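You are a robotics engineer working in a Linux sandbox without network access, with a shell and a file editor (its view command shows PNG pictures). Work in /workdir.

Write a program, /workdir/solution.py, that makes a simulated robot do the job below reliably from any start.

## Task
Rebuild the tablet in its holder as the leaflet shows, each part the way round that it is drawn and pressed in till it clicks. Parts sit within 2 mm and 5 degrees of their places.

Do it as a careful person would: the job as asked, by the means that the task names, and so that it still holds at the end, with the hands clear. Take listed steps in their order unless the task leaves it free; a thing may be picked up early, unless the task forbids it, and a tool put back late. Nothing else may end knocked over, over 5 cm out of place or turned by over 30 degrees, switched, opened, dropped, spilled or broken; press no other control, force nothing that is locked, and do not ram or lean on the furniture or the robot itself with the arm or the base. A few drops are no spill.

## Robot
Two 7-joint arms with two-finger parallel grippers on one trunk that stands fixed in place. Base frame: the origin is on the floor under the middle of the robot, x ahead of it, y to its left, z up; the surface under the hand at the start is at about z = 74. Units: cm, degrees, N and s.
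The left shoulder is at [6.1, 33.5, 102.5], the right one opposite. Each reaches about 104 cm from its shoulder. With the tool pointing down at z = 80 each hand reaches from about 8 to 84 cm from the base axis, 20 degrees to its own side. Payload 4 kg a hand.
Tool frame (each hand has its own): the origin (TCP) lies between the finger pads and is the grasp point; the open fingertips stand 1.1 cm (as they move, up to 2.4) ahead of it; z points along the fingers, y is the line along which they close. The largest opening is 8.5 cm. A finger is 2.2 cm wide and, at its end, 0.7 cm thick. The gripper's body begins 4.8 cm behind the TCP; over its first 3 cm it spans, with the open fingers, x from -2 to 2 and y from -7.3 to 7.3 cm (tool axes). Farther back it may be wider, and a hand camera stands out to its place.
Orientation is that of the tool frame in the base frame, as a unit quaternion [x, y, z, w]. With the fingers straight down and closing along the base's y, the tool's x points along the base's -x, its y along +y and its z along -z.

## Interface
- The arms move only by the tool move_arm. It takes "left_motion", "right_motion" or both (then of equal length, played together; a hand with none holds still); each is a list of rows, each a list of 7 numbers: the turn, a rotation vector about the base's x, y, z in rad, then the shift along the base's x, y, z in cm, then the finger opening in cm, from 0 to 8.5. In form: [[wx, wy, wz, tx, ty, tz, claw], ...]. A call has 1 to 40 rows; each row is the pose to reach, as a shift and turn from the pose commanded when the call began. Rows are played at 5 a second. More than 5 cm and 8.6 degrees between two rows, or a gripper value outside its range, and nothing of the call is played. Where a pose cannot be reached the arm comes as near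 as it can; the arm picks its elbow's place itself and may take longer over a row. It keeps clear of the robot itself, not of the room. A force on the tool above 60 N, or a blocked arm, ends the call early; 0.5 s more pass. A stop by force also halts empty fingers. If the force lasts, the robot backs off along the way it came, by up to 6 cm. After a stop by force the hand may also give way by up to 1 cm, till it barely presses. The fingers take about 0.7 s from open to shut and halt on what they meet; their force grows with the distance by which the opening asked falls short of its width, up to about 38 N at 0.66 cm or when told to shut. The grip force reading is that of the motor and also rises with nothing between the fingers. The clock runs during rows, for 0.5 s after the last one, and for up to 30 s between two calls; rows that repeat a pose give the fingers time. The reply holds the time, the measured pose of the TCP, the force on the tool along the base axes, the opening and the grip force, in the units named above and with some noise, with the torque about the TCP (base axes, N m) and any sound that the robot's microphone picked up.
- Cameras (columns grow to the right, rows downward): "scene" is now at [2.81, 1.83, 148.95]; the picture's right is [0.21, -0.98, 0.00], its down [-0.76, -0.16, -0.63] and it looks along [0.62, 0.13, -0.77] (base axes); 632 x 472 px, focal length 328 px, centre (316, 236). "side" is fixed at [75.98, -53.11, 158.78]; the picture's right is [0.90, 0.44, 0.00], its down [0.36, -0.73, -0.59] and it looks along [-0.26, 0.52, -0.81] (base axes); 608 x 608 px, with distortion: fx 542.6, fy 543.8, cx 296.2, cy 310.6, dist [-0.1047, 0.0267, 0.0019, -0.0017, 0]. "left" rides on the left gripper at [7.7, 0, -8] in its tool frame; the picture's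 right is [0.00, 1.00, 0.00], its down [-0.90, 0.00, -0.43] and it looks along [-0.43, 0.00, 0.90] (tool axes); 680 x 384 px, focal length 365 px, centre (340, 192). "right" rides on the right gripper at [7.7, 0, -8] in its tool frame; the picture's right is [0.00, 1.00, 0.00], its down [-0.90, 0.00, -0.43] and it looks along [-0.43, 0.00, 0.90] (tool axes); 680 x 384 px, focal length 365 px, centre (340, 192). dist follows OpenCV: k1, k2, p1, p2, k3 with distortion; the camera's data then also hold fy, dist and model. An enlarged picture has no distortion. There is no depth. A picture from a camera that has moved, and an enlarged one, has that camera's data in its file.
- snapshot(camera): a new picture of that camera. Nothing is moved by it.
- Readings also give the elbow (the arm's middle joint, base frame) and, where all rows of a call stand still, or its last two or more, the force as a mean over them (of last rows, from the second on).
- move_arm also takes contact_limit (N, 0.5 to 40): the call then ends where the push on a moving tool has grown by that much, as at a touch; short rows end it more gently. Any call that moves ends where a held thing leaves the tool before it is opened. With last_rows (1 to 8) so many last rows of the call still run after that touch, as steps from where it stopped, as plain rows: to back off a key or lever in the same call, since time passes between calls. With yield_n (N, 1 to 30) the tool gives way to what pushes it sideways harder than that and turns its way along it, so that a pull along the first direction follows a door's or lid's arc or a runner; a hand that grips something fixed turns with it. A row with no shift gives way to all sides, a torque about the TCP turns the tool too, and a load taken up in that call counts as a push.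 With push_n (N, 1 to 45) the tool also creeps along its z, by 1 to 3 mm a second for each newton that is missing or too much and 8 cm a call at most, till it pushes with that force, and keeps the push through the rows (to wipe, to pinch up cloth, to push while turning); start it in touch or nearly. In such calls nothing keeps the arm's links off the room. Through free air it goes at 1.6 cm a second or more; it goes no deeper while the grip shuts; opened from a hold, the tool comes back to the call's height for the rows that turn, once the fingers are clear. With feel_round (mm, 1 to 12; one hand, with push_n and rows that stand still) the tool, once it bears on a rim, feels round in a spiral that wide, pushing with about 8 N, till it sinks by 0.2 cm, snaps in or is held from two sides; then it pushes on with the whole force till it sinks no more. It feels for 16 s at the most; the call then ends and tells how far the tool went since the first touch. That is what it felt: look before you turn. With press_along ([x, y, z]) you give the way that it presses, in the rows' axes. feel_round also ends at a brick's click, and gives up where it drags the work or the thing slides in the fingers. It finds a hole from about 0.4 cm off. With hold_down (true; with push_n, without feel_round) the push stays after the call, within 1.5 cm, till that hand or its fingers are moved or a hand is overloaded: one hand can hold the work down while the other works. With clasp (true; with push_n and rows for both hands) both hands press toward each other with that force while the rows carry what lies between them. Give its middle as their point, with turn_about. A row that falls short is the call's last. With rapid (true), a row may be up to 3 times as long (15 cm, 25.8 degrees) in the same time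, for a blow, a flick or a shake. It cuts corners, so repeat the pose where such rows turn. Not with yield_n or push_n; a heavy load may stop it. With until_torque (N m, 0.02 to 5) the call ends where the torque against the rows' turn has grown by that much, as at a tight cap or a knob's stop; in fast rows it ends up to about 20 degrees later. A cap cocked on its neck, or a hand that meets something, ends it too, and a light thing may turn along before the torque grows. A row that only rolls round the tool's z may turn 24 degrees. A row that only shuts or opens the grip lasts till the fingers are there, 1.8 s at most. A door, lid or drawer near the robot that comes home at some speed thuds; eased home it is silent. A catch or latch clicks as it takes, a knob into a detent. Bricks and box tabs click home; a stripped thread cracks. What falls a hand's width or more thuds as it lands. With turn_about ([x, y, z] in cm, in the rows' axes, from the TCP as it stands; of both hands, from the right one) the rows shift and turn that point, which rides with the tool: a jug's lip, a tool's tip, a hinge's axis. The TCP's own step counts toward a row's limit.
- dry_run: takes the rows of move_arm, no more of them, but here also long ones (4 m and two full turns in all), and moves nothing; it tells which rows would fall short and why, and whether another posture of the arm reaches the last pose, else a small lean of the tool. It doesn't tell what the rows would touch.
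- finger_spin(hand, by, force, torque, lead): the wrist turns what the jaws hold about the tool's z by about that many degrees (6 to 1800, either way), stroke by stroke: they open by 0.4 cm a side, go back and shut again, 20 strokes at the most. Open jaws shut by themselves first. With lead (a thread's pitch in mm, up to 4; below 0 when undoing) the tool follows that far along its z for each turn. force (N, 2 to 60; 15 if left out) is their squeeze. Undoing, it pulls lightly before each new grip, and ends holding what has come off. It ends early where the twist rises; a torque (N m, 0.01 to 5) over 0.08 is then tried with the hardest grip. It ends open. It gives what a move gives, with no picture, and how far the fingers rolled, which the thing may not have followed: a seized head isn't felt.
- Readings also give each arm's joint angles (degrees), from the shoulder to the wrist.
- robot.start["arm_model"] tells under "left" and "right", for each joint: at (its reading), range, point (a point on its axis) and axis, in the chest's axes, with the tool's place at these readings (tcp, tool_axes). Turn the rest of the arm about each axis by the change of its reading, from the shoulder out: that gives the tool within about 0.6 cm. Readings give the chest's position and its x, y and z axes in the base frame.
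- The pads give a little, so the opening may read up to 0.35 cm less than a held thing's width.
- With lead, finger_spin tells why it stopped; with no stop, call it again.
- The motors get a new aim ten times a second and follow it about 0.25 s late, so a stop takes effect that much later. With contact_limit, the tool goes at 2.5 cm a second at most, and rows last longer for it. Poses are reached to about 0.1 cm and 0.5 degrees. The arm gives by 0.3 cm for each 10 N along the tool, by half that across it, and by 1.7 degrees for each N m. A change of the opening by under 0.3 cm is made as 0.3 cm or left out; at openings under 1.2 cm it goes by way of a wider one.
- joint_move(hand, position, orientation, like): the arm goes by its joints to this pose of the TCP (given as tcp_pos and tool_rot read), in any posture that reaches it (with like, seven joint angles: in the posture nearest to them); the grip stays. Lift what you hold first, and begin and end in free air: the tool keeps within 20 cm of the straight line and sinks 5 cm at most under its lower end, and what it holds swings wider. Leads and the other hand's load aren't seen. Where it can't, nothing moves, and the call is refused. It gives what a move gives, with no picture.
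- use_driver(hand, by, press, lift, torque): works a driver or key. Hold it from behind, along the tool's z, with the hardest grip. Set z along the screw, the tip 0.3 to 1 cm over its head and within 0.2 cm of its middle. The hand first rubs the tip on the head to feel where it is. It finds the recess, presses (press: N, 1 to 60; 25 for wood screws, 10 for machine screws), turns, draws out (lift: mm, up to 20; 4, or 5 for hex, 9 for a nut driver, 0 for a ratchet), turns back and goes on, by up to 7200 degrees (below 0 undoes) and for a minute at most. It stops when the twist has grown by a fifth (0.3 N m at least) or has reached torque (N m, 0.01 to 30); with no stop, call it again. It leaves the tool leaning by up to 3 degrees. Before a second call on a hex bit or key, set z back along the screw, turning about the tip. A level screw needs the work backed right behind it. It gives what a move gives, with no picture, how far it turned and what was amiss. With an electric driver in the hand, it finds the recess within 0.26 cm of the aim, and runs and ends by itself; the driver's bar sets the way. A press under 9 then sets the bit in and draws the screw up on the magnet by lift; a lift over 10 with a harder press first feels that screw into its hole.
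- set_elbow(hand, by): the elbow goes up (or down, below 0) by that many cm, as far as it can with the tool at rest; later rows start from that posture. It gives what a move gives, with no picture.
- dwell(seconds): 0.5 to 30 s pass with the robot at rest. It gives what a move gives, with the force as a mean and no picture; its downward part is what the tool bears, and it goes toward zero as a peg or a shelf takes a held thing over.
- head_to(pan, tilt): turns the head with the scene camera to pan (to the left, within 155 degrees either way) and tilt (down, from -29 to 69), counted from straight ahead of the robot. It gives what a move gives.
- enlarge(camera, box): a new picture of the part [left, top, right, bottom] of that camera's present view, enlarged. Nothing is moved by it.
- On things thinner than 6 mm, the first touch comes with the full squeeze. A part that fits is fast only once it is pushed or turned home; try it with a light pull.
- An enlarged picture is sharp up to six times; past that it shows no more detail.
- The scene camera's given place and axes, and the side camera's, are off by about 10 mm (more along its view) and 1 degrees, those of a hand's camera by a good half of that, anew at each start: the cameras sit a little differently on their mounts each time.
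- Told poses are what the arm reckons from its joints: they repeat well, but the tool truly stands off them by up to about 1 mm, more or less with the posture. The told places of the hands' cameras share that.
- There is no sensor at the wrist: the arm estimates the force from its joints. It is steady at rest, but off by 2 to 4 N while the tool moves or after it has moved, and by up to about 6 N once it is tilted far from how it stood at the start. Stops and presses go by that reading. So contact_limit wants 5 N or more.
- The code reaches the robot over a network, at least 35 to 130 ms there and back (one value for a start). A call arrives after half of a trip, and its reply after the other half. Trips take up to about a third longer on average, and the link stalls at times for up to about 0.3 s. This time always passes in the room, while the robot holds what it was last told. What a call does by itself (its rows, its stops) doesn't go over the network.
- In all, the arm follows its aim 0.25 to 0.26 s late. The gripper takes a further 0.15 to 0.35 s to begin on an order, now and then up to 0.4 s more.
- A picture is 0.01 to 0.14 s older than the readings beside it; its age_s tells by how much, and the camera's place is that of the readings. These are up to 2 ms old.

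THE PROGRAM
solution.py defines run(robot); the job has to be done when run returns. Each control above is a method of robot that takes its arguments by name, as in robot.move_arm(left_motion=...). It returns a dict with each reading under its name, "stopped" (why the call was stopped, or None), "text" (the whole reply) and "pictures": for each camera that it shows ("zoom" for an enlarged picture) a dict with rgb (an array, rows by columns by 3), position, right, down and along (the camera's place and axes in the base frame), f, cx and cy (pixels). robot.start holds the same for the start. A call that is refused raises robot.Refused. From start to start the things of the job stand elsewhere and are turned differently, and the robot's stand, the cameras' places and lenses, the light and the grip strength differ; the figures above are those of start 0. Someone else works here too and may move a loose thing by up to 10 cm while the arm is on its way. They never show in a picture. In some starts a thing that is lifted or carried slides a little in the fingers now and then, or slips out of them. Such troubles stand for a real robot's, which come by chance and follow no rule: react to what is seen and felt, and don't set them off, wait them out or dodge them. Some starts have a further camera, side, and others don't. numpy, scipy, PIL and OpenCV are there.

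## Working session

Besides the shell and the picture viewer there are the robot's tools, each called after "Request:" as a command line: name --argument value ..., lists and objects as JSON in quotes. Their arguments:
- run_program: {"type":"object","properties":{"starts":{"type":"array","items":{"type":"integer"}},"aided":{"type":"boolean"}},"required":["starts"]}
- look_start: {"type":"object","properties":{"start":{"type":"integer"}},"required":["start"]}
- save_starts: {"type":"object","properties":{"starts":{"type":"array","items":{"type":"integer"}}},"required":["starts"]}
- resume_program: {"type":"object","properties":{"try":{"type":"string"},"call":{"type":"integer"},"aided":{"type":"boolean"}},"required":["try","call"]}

Start 0 reads:
time_s: 0.0
left_tcp_pos: [44.39, 11.99, 107.44]
left_tool_rot: [0.0, 1.0, 0.0, 0.0]
left_force: [0.0, 0.0, 0.0]
left_torque: [0.0, 0.0, 0.0]
left_grip_width: 8.52
left_grip_force: 0.0
left_joint angles: [8.1, 20.1, -29.9, 79.4, 9.9, 83.0, 142.3]
left_elbow: [20.11, 31.6, 142.1]
right_tcp_pos: [49.53, -22.27, 103.7]
right_tool_rot: [-0.001, 1.0, 0.001, 0.0]
right_force: [0.0, 0.0, 0.0]
right_torque: [0.0, 0.0, 0.0]
right_grip_width: 8.52
right_grip_force: 0.1
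right_joint angles: [-23.5, 32.1, -62.8, 82.4, 28.5, 82.5, 140.8]
right_elbow: [25.71, -42.49, 138.39]
chest position: [0.0, 0.01, 102.47]
chest axes: [[1.0, 0.0004, 0.0], [-0.0004, 1.0, 0.0], [0.0, 0.0, 1.0]]
head pan, tilt: [12.2, 50.6]
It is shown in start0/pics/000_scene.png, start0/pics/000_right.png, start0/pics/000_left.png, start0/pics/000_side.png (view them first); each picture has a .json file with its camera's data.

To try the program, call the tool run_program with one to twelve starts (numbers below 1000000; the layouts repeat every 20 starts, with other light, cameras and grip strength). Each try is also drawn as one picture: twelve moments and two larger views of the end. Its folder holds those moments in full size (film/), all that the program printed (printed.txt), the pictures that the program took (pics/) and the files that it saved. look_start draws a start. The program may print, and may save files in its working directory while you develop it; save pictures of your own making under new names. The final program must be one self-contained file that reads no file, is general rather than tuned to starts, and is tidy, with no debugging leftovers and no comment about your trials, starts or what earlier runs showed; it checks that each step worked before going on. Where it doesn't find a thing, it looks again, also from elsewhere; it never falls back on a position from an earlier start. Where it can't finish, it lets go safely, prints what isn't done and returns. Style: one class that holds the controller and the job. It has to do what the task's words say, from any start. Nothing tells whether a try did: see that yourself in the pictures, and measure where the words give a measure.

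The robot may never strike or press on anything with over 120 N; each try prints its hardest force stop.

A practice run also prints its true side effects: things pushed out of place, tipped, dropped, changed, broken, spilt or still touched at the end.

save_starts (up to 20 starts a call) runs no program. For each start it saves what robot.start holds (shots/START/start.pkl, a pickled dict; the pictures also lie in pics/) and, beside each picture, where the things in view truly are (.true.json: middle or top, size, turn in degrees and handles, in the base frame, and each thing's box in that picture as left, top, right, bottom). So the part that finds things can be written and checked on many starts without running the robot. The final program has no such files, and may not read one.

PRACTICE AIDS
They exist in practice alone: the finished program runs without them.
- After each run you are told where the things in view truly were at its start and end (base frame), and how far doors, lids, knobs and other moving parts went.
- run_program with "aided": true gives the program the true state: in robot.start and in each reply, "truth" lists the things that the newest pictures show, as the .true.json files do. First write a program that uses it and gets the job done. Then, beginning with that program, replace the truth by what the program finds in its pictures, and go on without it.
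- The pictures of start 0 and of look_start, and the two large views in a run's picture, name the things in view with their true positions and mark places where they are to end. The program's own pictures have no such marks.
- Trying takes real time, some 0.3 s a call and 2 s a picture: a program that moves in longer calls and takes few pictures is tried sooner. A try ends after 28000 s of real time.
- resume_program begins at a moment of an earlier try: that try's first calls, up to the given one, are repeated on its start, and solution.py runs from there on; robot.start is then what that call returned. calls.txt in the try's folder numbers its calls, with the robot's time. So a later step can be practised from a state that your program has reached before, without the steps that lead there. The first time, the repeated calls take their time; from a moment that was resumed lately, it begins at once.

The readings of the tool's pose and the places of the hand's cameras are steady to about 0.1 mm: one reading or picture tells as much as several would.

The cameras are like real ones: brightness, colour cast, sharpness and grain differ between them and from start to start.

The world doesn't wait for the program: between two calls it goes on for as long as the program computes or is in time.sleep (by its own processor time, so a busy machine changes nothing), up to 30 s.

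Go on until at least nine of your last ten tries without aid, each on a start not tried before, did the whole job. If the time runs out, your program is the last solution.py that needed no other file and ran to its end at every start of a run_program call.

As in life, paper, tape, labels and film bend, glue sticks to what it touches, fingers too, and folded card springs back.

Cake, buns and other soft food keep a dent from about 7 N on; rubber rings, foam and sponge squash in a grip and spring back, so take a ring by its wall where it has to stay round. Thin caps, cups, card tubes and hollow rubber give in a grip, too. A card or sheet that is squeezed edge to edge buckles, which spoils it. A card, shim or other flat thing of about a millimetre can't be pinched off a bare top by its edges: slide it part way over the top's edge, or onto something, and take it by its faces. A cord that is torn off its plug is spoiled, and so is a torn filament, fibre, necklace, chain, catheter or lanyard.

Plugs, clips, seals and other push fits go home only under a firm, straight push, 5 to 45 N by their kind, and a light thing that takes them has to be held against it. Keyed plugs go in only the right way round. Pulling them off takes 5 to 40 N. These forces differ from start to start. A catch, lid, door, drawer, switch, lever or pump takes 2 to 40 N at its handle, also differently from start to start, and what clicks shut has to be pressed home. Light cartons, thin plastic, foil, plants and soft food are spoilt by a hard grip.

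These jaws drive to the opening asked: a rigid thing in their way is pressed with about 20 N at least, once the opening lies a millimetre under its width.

```bash
cd /workdir; ls -laR . | head -50; cat start0/pics/*.json; nproc; free -g; python3 -c "import sys, numpy, scipy, cv2, PIL; print(sys.version, numpy.__version__, scipy.__version__, cv2.__version__, PIL.__version__)"
```

```text
.:
total 16
drwxr-xr-x  4 agent agent 4096 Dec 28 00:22 .
drwxr-xr-x 22 root  root  4096 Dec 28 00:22 ..
drwxr-xr-x  2 agent agent 4096 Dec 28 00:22 pics
drwxr-xr-x  3 agent agent 4096 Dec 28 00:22 start0

./pics:
total 8
drwxr-xr-x 2 agent agent 4096 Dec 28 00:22 .
drwxr-xr-x 4 agent agent 4096 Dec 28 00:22 ..

./start0:
total 12
drwxr-xr-x 3 agent agent 4096 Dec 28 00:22 .
drwxr-xr-x 4 agent agent 4096 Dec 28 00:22 ..
drwxr-xr-x 2 agent agent 4096 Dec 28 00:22 pics

./start0/pics:
total 1668
drwxr-xr-x 2 agent agent   4096 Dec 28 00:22 .
drwxr-xr-x 3 agent agent   4096 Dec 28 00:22 ..
-rw-r--r-- 1 agent agent    193 Jan  1  1970 000_left.json
-rw-r--r-- 1 agent agent 337006 Jan  1  1970 000_left.png
-rw-r--r-- 1 agent agent    194 Jan  1  1970 000_right.json
-rw-r--r-- 1 agent agent 328831 Jan  1  1970 000_right.png
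-rw-r--r-- 1 agent agent    193 Jan  1  1970 000_scene.json
-rw-r--r-- 1 agent agent 447145 Jan  1  1970 000_scene.png
-rw-r--r-- 1 agent agent    275 Jan  1  1970 000_side.json
-rw-r--r-- 1 agent agent 558637 Jan  1  1970 000_side.png
{"position": [36.79, 11.97, 115.43], "right": [-0.0002, 1.0, -0.0004], "down": [0.9023, 0.0004, 0.431], "along": [0.431, -0.0002, -0.9023], "f": 364.8, "cx": 340.0, "cy": 192.0, "age_s": 0.078}{"position": [41.93, -22.28, 111.67], "right": [-0.0007, 1.0, 0.0009], "down": [0.9023, 0.0002, 0.4312], "along": [0.4312, 0.0011, -0.9023], "f": 364.8, "cx": 340.0, "cy": 192.0, "age_s": 0.097}{"position": [2.81, 1.83, 148.95], "right": [0.212, -0.9773, 0.0], "down": [-0.7551, -0.1638, -0.6349], "along": [0.6204, 0.1346, -0.7726], "f": 327.7, "cx": 316.0, "cy": 236.0, "age_s": 0.065}{"position": [75.98, -53.11, 158.78], "right": [0.8962, 0.4436, 0.0], "down": [0.3596, -0.7266, -0.5854], "along": [-0.2597, 0.5247, -0.8107], "f": 542.6, "cx": 296.2, "cy": 310.6, "fy": 543.8, "dist": [-0.1047, 0.0267, 0.0019, -0.0017, 0], "model": "radial", "age_s": 0.071}2
               total        used        free      shared  buff/cache   available
Mem:               3           0           3           0           0           3
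Swap:              0           0           0
3.13.15 (main, Aug  5 2026, 12:25:43) [GCC 15.3.0] 2.3.5 1.16.1 4.12.0 12.3.0
```

View /workdir/start0/pics/000_scene.png

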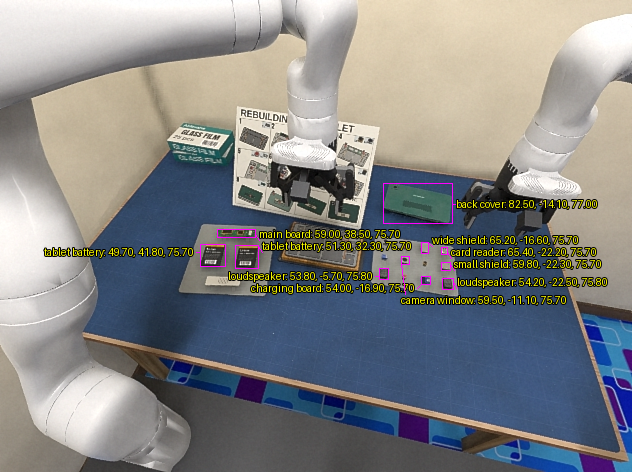

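View /workdir/start0/pics/000_right.png

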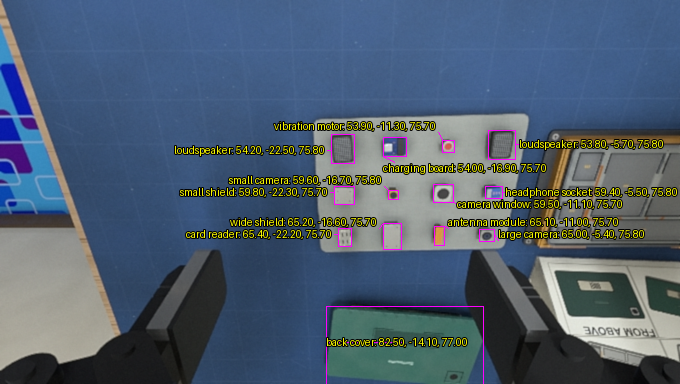

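View /workdir/start0/pics/000_left.png

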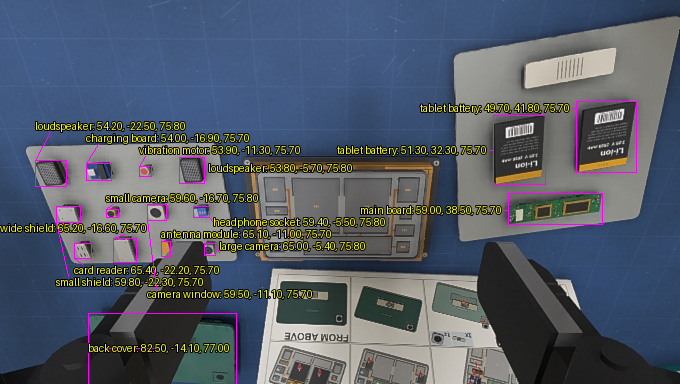

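View /workdir/start0/pics/000_side.png

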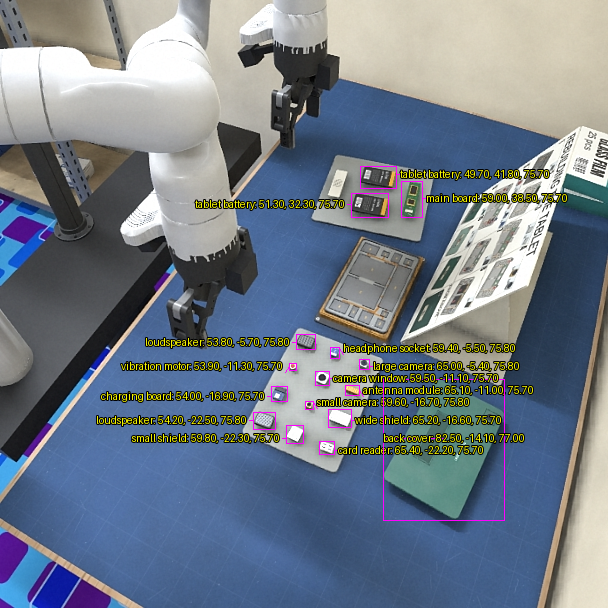

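Request:
save_starts --starts '[0,1,2,3,4,5,6,7,8,9,10,11,12,13,14,15,16,17,18,19]'

```text
shots/0: start.pkl, pics/000_scene.true.json, pics/000_right.true.json, pics/000_left.true.json, pics/000_side.true.json
shots/1: start.pkl, pics/000_scene.true.json, pics/000_right.true.json, pics/000_left.true.json, pics/000_side.true.json
shots/2: start.pkl, pics/000_scene.true.json, pics/000_right.true.json, pics/000_left.true.json, pics/000_side.true.json
shots/3: start.pkl, pics/000_scene.true.json, pics/000_right.true.json, pics/000_left.true.json, pics/000_side.true.json
shots/4: start.pkl, pics/000_scene.true.json, pics/000_right.true.json, pics/000_left.true.json, pics/000_side.true.json
shots/5: start.pkl, pics/000_scene.true.json, pics/000_right.true.json, pics/000_left.true.json, pics/000_side.true.json
shots/6: start.pkl, pics/000_scene.true.json, pics/000_right.true.json, pics/000_left.true.json, pics/000_side.true.json
shots/7: start.pkl, pics/000_scene.true.json, pics/000_right.true.json, pics/000_left.true.json, pics/000_side.true.json
shots/8: start.pkl, pics/000_scene.true.json, pics/000_right.true.json, pics/000_left.true.json, pics/000_side.true.json
shots/9: start.pkl, pics/000_scene.true.json, pics/000_right.true.json, pics/000_left.true.json, pics/000_side.true.json
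shots/10: start.pkl, pics/000_scene.true.json, pics/000_right.true.json, pics/000_left.true.json, pics/000_side.true.json
shots/11: start.pkl, pics/000_scene.true.json, pics/000_right.true.json, pics/000_left.true.json, pics/000_side.true.json
shots/12: start.pkl, pics/000_scene.true.json, pics/000_right.true.json, pics/000_left.true.json, pics/000_side.true.json
shots/13: start.pkl, pics/000_scene.true.json, pics/000_right.true.json, pics/000_left.true.json, pics/000_side.true.json
shots/14: start.pkl, pics/000_scene.true.json, pics/000_right.true.json, pics/000_left.true.json, pics/000_side.true.json
shots/15: start.pkl, pics/000_scene.true.json, pics/000_right.true.json, pics/000_left.true.json, pics/000_side.true.json
shots/16: start.pkl, pics/000_scene.true.json, pics/000_right.true.json, pics/000_left.true.json, pics/000_side.true.json
shots/17: start.pkl, pics/000_scene.true.json, pics/000_right.true.json, pics/000_left.true.json, pics/000_side.true.json
shots/18: start.pkl, pics/000_scene.true.json, pics/000_right.true.json, pics/000_left.true.json, pics/000_side.true.json
shots/19: start.pkl, pics/000_scene.true.json, pics/000_right.true.json, pics/000_left.true.json, pics/000_side.true.json
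```

```bash
cd /workdir; ls -R shots/0; for f in shots/0/pics/*.true.json; do echo $f; cat $f; echo; done; python3 -c "
import pickle
d=pickle.load(open('shots/0/start.pkl','rb'))
for k,v in d.items():
    if k=='pictures':
        for c,p in v.items(): print(c,{a:(b.shape if a=='rgb' else b) for a,b in p.items()})
    else: print(k,repr(v))
"
```

```text
shots/0:
pics
start.pkl

shots/0/pics:
000_left.json
000_left.png
000_left.true.json
000_right.json
000_right.png
000_right.true.json
000_scene.json
000_scene.png
000_scene.true.json
000_side.json
000_side.png
000_side.true.json
shots/0/pics/000_left.true.json
{"time_s": 0.0, "things": [{"name": "main board", "centre": [59.0, 38.5, 75.7], "size": [11.2, 2.6, 0.4], "yaw": -80.0, "tilt": 0, "foot_top_z": [75.5, 75.9], "box": [508, 193, 602, 224]}, {"name": "large camera", "centre": [65.0, -5.4, 75.8], "size": [1.4, 1.4, 0.6], "yaw": -91.0, "tilt": 0, "foot_top_z": [75.5, 76.1], "box": [204, 243, 215, 255]}, {"name": "small camera", "centre": [59.6, -16.7, 75.8], "size": [1.0, 1.0, 0.5], "yaw": -92.0, "tilt": 0, "foot_top_z": [75.5, 76.0], "box": [106, 209, 118, 217]}, {"name": "card reader", "centre": [65.4, -22.2, 75.7], "size": [2.2, 1.4, 0.4], "yaw": 5.0, "tilt": 0, "foot_top_z": [75.5, 75.9], "box": [74, 243, 91, 258]}, {"name": "vibration motor", "centre": [53.9, -11.3, 75.7], "size": [1.2, 1.2, 0.4], "yaw": -87.0, "tilt": 0, "foot_top_z": [75.5, 75.9], "box": [139, 166, 151, 176]}, {"name": "headphone socket", "centre": [59.4, -5.5, 75.8], "size": [1.6, 1.2, 0.6], "yaw": -86.0, "tilt": 0, "foot_top_z": [75.5, 76.0], "box": [193, 206, 209, 217]}, {"name": "charging board", "centre": [54.0, -16.9, 75.7], "size": [2.4, 2.0, 0.5], "yaw": -87.0, "tilt": 0, "foot_top_z": [75.5, 76.0], "box": [86, 163, 111, 180]}, {"name":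 "antenna module", "centre": [65.1, -11.0, 75.7], "size": [2.4, 0.9, 0.4], "yaw": 1.0, "tilt": 0, "foot_top_z": [75.5, 75.9], "box": [161, 241, 170, 256]}, {"name": "loudspeaker", "centre": [53.8, -5.7, 75.8], "size": [2.2, 3.0, 0.6], "yaw": -88.0, "tilt": 0, "foot_top_z": [75.5, 76.1], "box": [179, 157, 204, 183]}, {"name": "loudspeaker", "centre": [54.2, -22.5, 75.8], "size": [2.2, 3.0, 0.6], "yaw": -85.0, "tilt": 0, "foot_top_z": [75.5, 76.1], "box": [35, 160, 66, 186]}, {"name": "tablet battery", "centre": [49.7, 41.8, 75.7], "size": [5.4, 7.4, 0.5], "yaw": -79.0, "tilt": 0, "foot_top_z": [75.5, 76.0], "box": [576, 101, 636, 172]}, {"name": "tablet battery", "centre": [51.3, 32.3, 75.7], "size": [5.4, 7.4, 0.5], "yaw": -79.0, "tilt": 0, "foot_top_z": [75.5, 76.0], "box": [493, 115, 545, 184]}, {"name": "wide shield", "centre": [65.2, -16.6, 75.7], "size": [3.4, 2.0, 0.4], "yaw": 2.0, "tilt": 0, "foot_top_z": [75.5, 75.9], "box": [113, 238, 136, 262]}, {"name": "small shield", "centre": [59.8, -22.3, 75.7], "size": [2.2, 2.0, 0.4], "yaw": -92.0, "tilt": 0, "foot_top_z": [75.5, 75.9], "box": [56, 206, 80, 222]}, {"name": "back cover", "centre": [82.5, -14.1, 77.0], "size": [20.4, 12.6, 0.8], "yaw": -96.0, "tilt": 0, "foot_top_z": [76.6, 77.4], "box": [88, 313, 236, 384]}, {"name": "camera window", "centre": [59.5, -11.1, 75.7], "size": [2.0, 2.0, 0.4], "yaw": -91.0, "tilt": 0, "foot_top_z": [75.5, 75.9], "box": [147, 204, 166, 220]}]}
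shots/0/pics/000_right.true.json
{"time_s": 0.0, "things": [{"name": "main board", "centre": [59.0, 38.5, 75.7], "size": [11.2, 2.6, 0.4], "yaw": -80.0, "tilt": 0, "foot_top_z": [75.5, 75.9]}, {"name": "large camera", "centre": [65.0, -5.4, 75.8], "size": [1.4, 1.4, 0.6], "yaw": -91.0, "tilt": 0, "foot_top_z": [75.5, 76.1], "box": [479, 229, 494, 241]}, {"name": "small camera", "centre": [59.6, -16.7, 75.8], "size": [1.0, 1.0, 0.5], "yaw": -92.0, "tilt": 0, "foot_top_z": [75.5, 76.0], "box": [388, 190, 398, 199]}, {"name": "card reader", "centre": [65.4, -22.2, 75.7], "size": [2.2, 1.4, 0.4], "yaw": 5.0, "tilt": 0, "foot_top_z": [75.5, 75.9], "box": [338, 228, 351, 246]}, {"name": "vibration motor", "centre": [53.9, -11.3, 75.7], "size": [1.2, 1.2, 0.4], "yaw": -87.0, "tilt": 0, "foot_top_z": [75.5, 75.9], "box": [442, 140, 454, 152]}, {"name": "headphone socket", "centre": [59.4, -5.5, 75.8], "size": [1.6, 1.2, 0.6], "yaw": -86.0, "tilt": 0, "foot_top_z": [75.5, 76.0], "box": [485, 186, 502, 198]}, {"name": "charging board", "centre": [54.0, -16.9, 75.7], "size": [2.4, 2.0, 0.5], "yaw": -87.0, "tilt": 0, "foot_top_z": [75.5, 76.0], "box": [383, 137, 406, 156]}, {"name": "antenna module", "centre": [65.1, -11.0, 75.7], "size": [2.4, 0.9, 0.4], "yaw": 1.0, "tilt": 0, "foot_top_z": [75.5, 75.9], "box": [434, 226, 444, 245]}, {"name": "loudspeaker", "centre": [53.8, -5.7, 75.8], "size": [2.2, 3.0, 0.6], "yaw": -88.0, "tilt": 0, "foot_top_z": [75.5, 76.1], "box": [488, 130, 515, 159]}, {"name": "loudspeaker", "centre": [54.2, -22.5, 75.8], "size": [2.2, 3.0, 0.6], "yaw": -85.0, "tilt": 0, "foot_top_z": [75.5, 76.1], "box": [331, 134, 354, 163]}, {"name": "tablet battery", "centre": [49.7, 41.8, 75.7], "size": [5.4, 7.4, 0.5], "yaw": -79.0, "tilt": 0, "foot_top_z": [75.5, 76.0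]}, {"name": "tablet battery", "centre": [51.3, 32.3, 75.7], "size": [5.4, 7.4, 0.5], "yaw": -79.0, "tilt": 0, "foot_top_z": [75.5, 76.0]}, {"name": "wide shield", "centre": [65.2, -16.6, 75.7], "size": [3.4, 2.0, 0.4], "yaw": 2.0, "tilt": 0, "foot_top_z": [75.5, 75.9], "box": [383, 223, 401, 249]}, {"name": "small shield", "centre": [59.8, -22.3, 75.7], "size": [2.2, 2.0, 0.4], "yaw": -92.0, "tilt": 0, "foot_top_z": [75.5, 75.9], "box": [334, 186, 354, 204]}, {"name": "back cover", "centre": [82.5, -14.1, 77.0], "size": [20.4, 12.6, 0.8], "yaw": -96.0, "tilt": 0, "foot_top_z": [76.6, 77.4], "box": [326, 306, 483, 384]}, {"name": "camera window", "centre": [59.5, -11.1, 75.7], "size": [2.0, 2.0, 0.4], "yaw": -91.0, "tilt": 0, "foot_top_z": [75.5, 75.9], "box": [433, 184, 453, 202]}]}
shots/0/pics/000_scene.true.json
{"time_s": 0.0, "things": [{"name": "main board", "centre": [59.0, 38.5, 75.7], "size": [11.2, 2.6, 0.4], "yaw": -80.0, "tilt": 0, "foot_top_z": [75.5, 75.9], "box": [217, 229, 255, 237]}, {"name": "large camera", "centre": [65.0, -5.4, 75.8], "size": [1.4, 1.4, 0.6], "yaw": -91.0, "tilt": 0, "foot_top_z": [75.5, 76.1]}, {"name": "small camera", "centre": [59.6, -16.7, 75.8], "size": [1.0, 1.0, 0.5], "yaw": -92.0, "tilt": 0, "foot_top_z": [75.5, 76.0]}, {"name": "card reader", "centre": [65.4, -22.2, 75.7], "size": [2.2, 1.4, 0.4], "yaw": 5.0, "tilt": 0, "foot_top_z": [75.5, 75.9], "box": [441, 247, 447, 254]}, {"name": "vibration motor", "centre": [53.9, -11.3, 75.7], "size": [1.2, 1.2, 0.4], "yaw": -87.0, "tilt": 0, "foot_top_z": [75.5, 75.9]}, {"name": "headphone socket", "centre": [59.4, -5.5, 75.8], "size": [1.6, 1.2, 0.6], "yaw": -86.0, "tilt": 0, "foot_top_z": [75.5, 76.0]}, {"name": "charging board", "centre": [54.0, -16.9, 75.7], "size": [2.4, 2.0, 0.5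], "yaw": -87.0, "tilt": 0, "foot_top_z": [75.5, 76.0], "box": [421, 276, 430, 284]}, {"name": "antenna module", "centre": [65.1, -11.0, 75.7], "size": [2.4, 0.9, 0.4], "yaw": 1.0, "tilt": 0, "foot_top_z": [75.5, 75.9]}, {"name": "loudspeaker", "centre": [53.8, -5.7, 75.8], "size": [2.2, 3.0, 0.6], "yaw": -88.0, "tilt": 0, "foot_top_z": [75.5, 76.1], "box": [379, 268, 388, 279]}, {"name": "loudspeaker", "centre": [54.2, -22.5, 75.8], "size": [2.2, 3.0, 0.6], "yaw": -85.0, "tilt": 0, "foot_top_z": [75.5, 76.1], "box": [442, 278, 453, 289]}, {"name": "tablet battery", "centre": [49.7, 41.8, 75.7], "size": [5.4, 7.4, 0.5], "yaw": -79.0, "tilt": 0, "foot_top_z": [75.5, 76.0], "box": [200, 244, 225, 266]}, {"name": "tablet battery", "centre": [51.3, 32.3, 75.7], "size": [5.4, 7.4, 0.5], "yaw": -79.0, "tilt": 0, "foot_top_z": [75.5, 76.0], "box": [235, 245, 258, 268]}, {"name": "wide shield", "centre": [65.2, -16.6, 75.7], "size": [3.4, 2.0, 0.4], "yaw": 2.0, "tilt": 0, "foot_top_z": [75.5, 75.9], "box": [421, 242, 428, 253]}, {"name": "small shield", "centre": [59.8, -22.3, 75.7], "size": [2.2, 2.0, 0.4], "yaw": -92.0, "tilt": 0, "foot_top_z": [75.5, 75.9], "box": [441, 262, 450, 270]}, {"name": "back cover", "centre": [82.5, -14.1, 77.0], "size": [20.4, 12.6, 0.8], "yaw": -96.0, "tilt": 0, "foot_top_z": [76.6, 77.4], "box": [383, 183, 452, 223]}, {"name": "camera window", "centre": [59.5, -11.1, 75.7], "size": [2.0, 2.0, 0.4], "yaw": -91.0, "tilt": 0, "foot_top_z": [75.5, 75.9], "box": [401, 256, 409, 264]}]}
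shots/0/pics/000_side.true.json
{"time_s": 0.0, "things": [{"name": "main board", "centre": [59.0, 38.5, 75.7], "size": [11.2, 2.6, 0.4], "yaw": -80.0, "tilt": 0, "foot_top_z": [75.5, 75.9], "box": [401, 181, 422, 217]}, {"name": "large camera", "centre": [65.0, -5.4, 75.8], "size": [1.4, 1.4, 0.6], "yaw": -91.0, "tilt": 0, "foot_top_z": [75.5, 76.1], "box": [359, 359, 369, 369]}, {"name": "small camera", "centre": [59.6, -16.7, 75.8], "size": [1.0, 1.0, 0.5], "yaw": -92.0, "tilt": 0, "foot_top_z": [75.5, 76.0], "box": [305, 401, 313, 409]}, {"name": "card reader", "centre": [65.4, -22.2, 75.7], "size": [2.2, 1.4, 0.4], "yaw": 5.0, "tilt": 0, "foot_top_z": [75.5, 75.9], "box": [319, 441, 334, 454]}, {"name": "vibration motor", "centre": [53.9, -11.3, 75.7], "size": [1.2, 1.2, 0.4], "yaw": -87.0, "tilt": 0, "foot_top_z": [75.5, 75.9], "box": [289, 363, 296, 370]}, {"name": "headphone socket", "centre": [59.4, -5.5, 75.8], "size": [1.6, 1.2, 0.6], "yaw": -86.0, "tilt": 0, "foot_top_z": [75.5, 76.0], "box": [330, 347, 339, 358]}, {"name": "charging board", "centre": [54.0, -16.9, 75.7], "size": [2.4, 2.0, 0.5], "yaw": -87.0, "tilt": 0, "foot_top_z": [75.5, 76.0], "box": [271, 386, 287, 401]}, {"name": "antenna module", "centre": [65.1, -11.0, 75.7], "size": [2.4, 0.9, 0.4], "yaw": 1.0, "tilt": 0, "foot_top_z": [75.5, 75.9], "box": [345, 385, 359, 395]}, {"name": "loudspeaker", "centre": [53.8, -5.7, 75.8], "size": [2.2, 3.0, 0.6], "yaw": -88.0, "tilt": 0, "foot_top_z": [75.5, 76.1], "box": [296, 334, 315, 349]}, {"name": "loudspeaker", "centre": [54.2, -22.5, 75.8], "size": [2.2, 3.0, 0.6], "yaw": -85.0, "tilt": 0, "foot_top_z": [75.5, 76.1], "box": [253, 412, 275, 429]}, {"name": "tablet battery", "centre": [49.7, 41.8, 75.7], "size": [5.4, 7.4, 0.5], "yaw": -79.0, "tilt":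 0, "foot_top_z": [75.5, 76.0], "box": [360, 166, 396, 188]}, {"name": "tablet battery", "centre": [51.3, 32.3, 75.7], "size": [5.4, 7.4, 0.5], "yaw": -79.0, "tilt": 0, "foot_top_z": [75.5, 76.0], "box": [351, 193, 388, 217]}, {"name": "wide shield", "centre": [65.2, -16.6, 75.7], "size": [3.4, 2.0, 0.4], "yaw": 2.0, "tilt": 0, "foot_top_z": [75.5, 75.9], "box": [328, 409, 351, 427]}, {"name": "small shield", "centre": [59.8, -22.3, 75.7], "size": [2.2, 2.0, 0.4], "yaw": -92.0, "tilt": 0, "foot_top_z": [75.5, 75.9], "box": [286, 425, 303, 443]}, {"name": "back cover", "centre": [82.5, -14.1, 77.0], "size": [20.4, 12.6, 0.8], "yaw": -96.0, "tilt": 0, "foot_top_z": [76.6, 77.4], "box": [383, 379, 504, 520]}, {"name": "camera window", "centre": [59.5, -11.1, 75.7], "size": [2.0, 2.0, 0.4], "yaw": -91.0, "tilt": 0, "foot_top_z": [75.5, 75.9], "box": [315, 371, 329, 385]}]}
stopped None
text 'time_s: 0.0\nleft_tcp_pos: [44.39, 11.99, 107.44]\nleft_tool_rot: [0.0, 1.0, 0.0, 0.0]\nleft_force: [0.0, 0.0, 0.0]\nleft_torque: [0.0, 0.0, 0.0]\nleft_grip_width: 8.52\nleft_grip_force: 0.0\nleft_joint angles: [8.1, 20.1, -29.9, 79.4, 9.9, 83.0, 142.3]\nleft_elbow: [20.11, 31.6, 142.1]\nright_tcp_pos: [49.53, -22.27, 103.7]\nright_tool_rot: [-0.001, 1.0, 0.001, 0.0]\nright_force: [0.0, 0.0, 0.0]\nright_torque: [0.0, 0.0, 0.0]\nright_grip_width: 8.52\nright_grip_force: 0.1\nright_joint angles: [-23.5, 32.1, -62.8, 82.4, 28.5, 82.5, 140.8]\nright_elbow: [25.71, -42.49, 138.39]\nchest position: [0.0, 0.01, 102.47]\nchest axes: [[1.0, 0.0004, 0.0], [-0.0004, 1.0, 0.0], [0.0, 0.0, 1.0]]\nhead pan, tilt: [12.2, 50.6]'
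time_s 0.0
left_tcp_pos [44.39, 11.99, 107.44]
left_tool_rot [0.0, 1.0, 0.0, 0.0]
left_force [0.0, 0.0, 0.0]
left_torque [0.0, 0.0, 0.0]
left_grip_width 8.52
left_grip_force 0.0
left_joint angles [8.1, 20.1, -29.9, 79.4, 9.9, 83.0, 142.3]
left_elbow [20.11, 31.6, 142.1]
right_tcp_pos [49.53, -22.27, 103.7]
right_tool_rot [-0.001, 1.0, 0.001, 0.0]
right_force [0.0, 0.0, 0.0]
right_torque [0.0, 0.0, 0.0]
right_grip_width 8.52
right_grip_force 0.1
right_joint angles [-23.5, 32.1, -62.8, 82.4, 28.5, 82.5, 140.8]
right_elbow [25.71, -42.49, 138.39]
chest position [0.0, 0.01, 102.47]
chest axes [[1.0, 0.0004, 0.0], [-0.0004, 1.0, 0.0], [0.0, 0.0, 1.0]]
head pan, tilt [12.2, 50.6]
scene {'position': array([  2.81,   1.83, 148.95]), 'right': array([ 0.212 , -0.9773,  0.    ]), 'down': array([-0.7551, -0.1638, -0.6349]), 'along': array([ 0.6204,  0.1346, -0.7726]), 'f': 327.7, 'cx': 316.0, 'cy': 236.0, 'age_s': 0.065, 'rgb': (472, 632, 3)}
right {'position': array([ 41.93, -22.28, 111.67]), 'right': array([-7.e-04,  1.e+00,  9.e-04]), 'down': array([9.023e-01, 2.000e-04, 4.312e-01]), 'along': array([ 0.4312,  0.0011, -0.9023]), 'f': 364.8, 'cx': 340.0, 'cy': 192.0, 'age_s': 0.097, 'rgb': (384, 680, 3)}
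left {'position': array([ 36.79,  11.97, 115.43]), 'right': array([-2.e-04,  1.e+00, -4.e-04]), 'down': array([9.023e-01, 4.000e-04, 4.310e-01]), 'along': array([ 4.310e-01, -2.000e-04, -9.023e-01]), 'f': 364.8, 'cx': 340.0, 'cy': 192.0, 'age_s': 0.078, 'rgb': (384, 680, 3)}
side {'position': array([ 75.98, -53.11, 158.78]), 'right': array([0.8962, 0.4436, 0.    ]), 'down': array([ 0.3596, -0.7266, -0.5854]), 'along': array([-0.2597,  0.5247, -0.8107]), 'f': 542.6, 'cx': 296.2, 'cy': 310.6, 'fy': 543.8, 'dist': array([-0.1047,  0.0267,  0.0019, -0.0017,  0.    ]), 'model': 'radial', 'age_s': 0.071, 'rgb': (608, 608, 3)}
arm_model {'left': {'at': [8.14, 20.13, -29.92, 79.44, 9.94, 83.05, 142.26], 'range': [[-175.0, 175.0], [-126.0, 126.0], [-175.0, 175.0], [2.0, 145.0], [-175.0, 175.0], [-117.0, 117.0], [-175.0, 175.0]], 'point': [[6.0, 33.0, -12.84], [6.08, 33.53, 0.0], [13.33, 33.14, 19.75], [20.12, 31.61, 39.62], [36.11, 18.44, 37.2], [44.42, 11.99, 35.92], [44.4, 11.98, 19.17]], 'axis': [[0.0, 0.0, -1.0], [0.1415, 0.9899, 0.0], [0.3406, -0.0487, 0.9389], [0.5863, 0.7917, -0.1716], [0.785, -0.6075, -0.1212], [0.612, 0.7909, -0.0002], [-0.0002, -0.0001, -1.0]], 'slides': [False, False, False, False, False, False, False], 'tcp': [44.4, 11.97, 4.97], 'tool_axes': [[-1.0, -0.0001, 0.0002], [-0.0001, 1.0, -0.0001], [-0.0002, -0.0001, -1.0]]}, 'right': {'at': [-23.48, 32.12, -62.78, 82.44, 28.45, 82.5, 140.77], 'range': [[-175.0, 175.0], [-126.0, 126.0], [-175.0, 175.0], [2.0, 145.0], [-175.0, 175.0], [-117.0, 117.0], [-175.0, 175.0]], 'point': [[6.0, -33.0, -12.84], [5.79, -33.49, 0.0], [15.79, -38.53, 17.82], [25.73, -42.53, 35.94], [41.4, -28.99, 33.53], [49.52, -22.33, 32.16], [49.52, -22.3, 15.41]], 'axis': [[0.0, 0.0, 1.0], [0.3984, 0.9172, 0.0], [-0.4877, 0.2118, -0.8469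], [-0.5085, 0.7197, 0.4728], [-0.7676, -0.6276, 0.1298], [-0.6329, 0.7742, 0.0005], [-0.0003, -0.0009, 1.0]], 'slides': [False, False, False, False, False, False, False], 'tcp': [49.52, -22.29, 1.21], 'tool_axes': [[-1.0, -0.0006, -0.0003], [-0.0006, 1.0, 0.0009], [0.0003, 0.0009, -1.0]]}}
```

```bash
cd /workdir; mkdir -p dev; cat > dev/sheet.py <<'E'
import sys,cv2,numpy as np
def sheet(files,cols,out,w=None):
    ims=[cv2.imread(f) for f in files]
    if w: ims=[cv2.resize(i,(w,int(i.shape[0]*w/i.shape[1])),interpolation=cv2.INTER_AREA) for i in ims]
    H=max(i.shape[0] for i in ims);W=max(i.shape[1] for i in ims)
    rows=(len(ims)+cols-1)//cols
    S=np.zeros((rows*H,cols*W,3),np.uint8)
    for k,(i,f) in enumerate(zip(ims,files)):
        r,c=divmod(k,cols);S[r*H:r*H+i.shape[0],c*W:c*W+i.shape[1]]=i
        cv2.putText(S,f[-30:],(c*W+3,r*H+14),0,0.45,(0,255,255),1)
    cv2.imwrite(out,S)
if __name__=='__main__':
    sheet(sys.argv[4:],int(sys.argv[2]),sys.argv[1],int(sys.argv[3]) or None)
E
python3 dev/sheet.py dev/a.png 3 0 $(for i in 0 1 2 3 4 5 6 7 8; do echo shots/$i/pics/000_scene.png; done)
python3 dev/sheet.py dev/b.png 3 0 $(for i in 9 10 11 12 13 14 15 16 17 18 19; do echo shots/$i/pics/000_scene.png; done)
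python3 -c "
import json,pickle
for s in range(20):
    d=pickle.load(open(f'shots/{s}/start.pkl','rb'))
    t=json.load(open(f'shots/{s}/pics/000_scene.true.json'))['things']
    print(s,d['left_tcp_pos'],d['right_tcp_pos'],d['chest position'],d['head pan, tilt'],{k:(p['rgb'].shape[:2],p['f']) for k,p in d['pictures'].items()})
    print('   ',[(x['name'][:9],x['centre'][:2],x['yaw']) for x in t if x['name'] in ('main board','back cover','large camera','tablet battery')], len(t), t[0]['foot_top_z'])
"
```

```text
0 [44.39, 11.99, 107.44] [49.53, -22.27, 103.7] [0.0, 0.01, 102.47] [12.2, 50.6] {'scene': ((472, 632), 327.7), 'right': ((384, 680), 364.8), 'left': ((384, 680), 364.8), 'side': ((608, 608), 542.6)}
    [('main boar', [59.0, 38.5], -80.0), ('large cam', [65.0, -5.4], -91.0), ('tablet ba', [49.7, 41.8], -79.0), ('tablet ba', [51.3, 32.3], -79.0), ('back cove', [82.5, -14.1], -96.0)] 16 [75.5, 75.9]Traceback (most recent call last):
  File "<string>", line 6, in <module>
    print(s,d['left_tcp_pos'],d['right_tcp_pos'],d['chest position'],d['head pan, tilt'],{k:(p['rgb'].shape[:2],p['f']) for k,p in d['pictures'].items()})
                                                                     ~^^^^^^^^^^^^^^^^^^
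KeyError: 'head pan, tilt'
```

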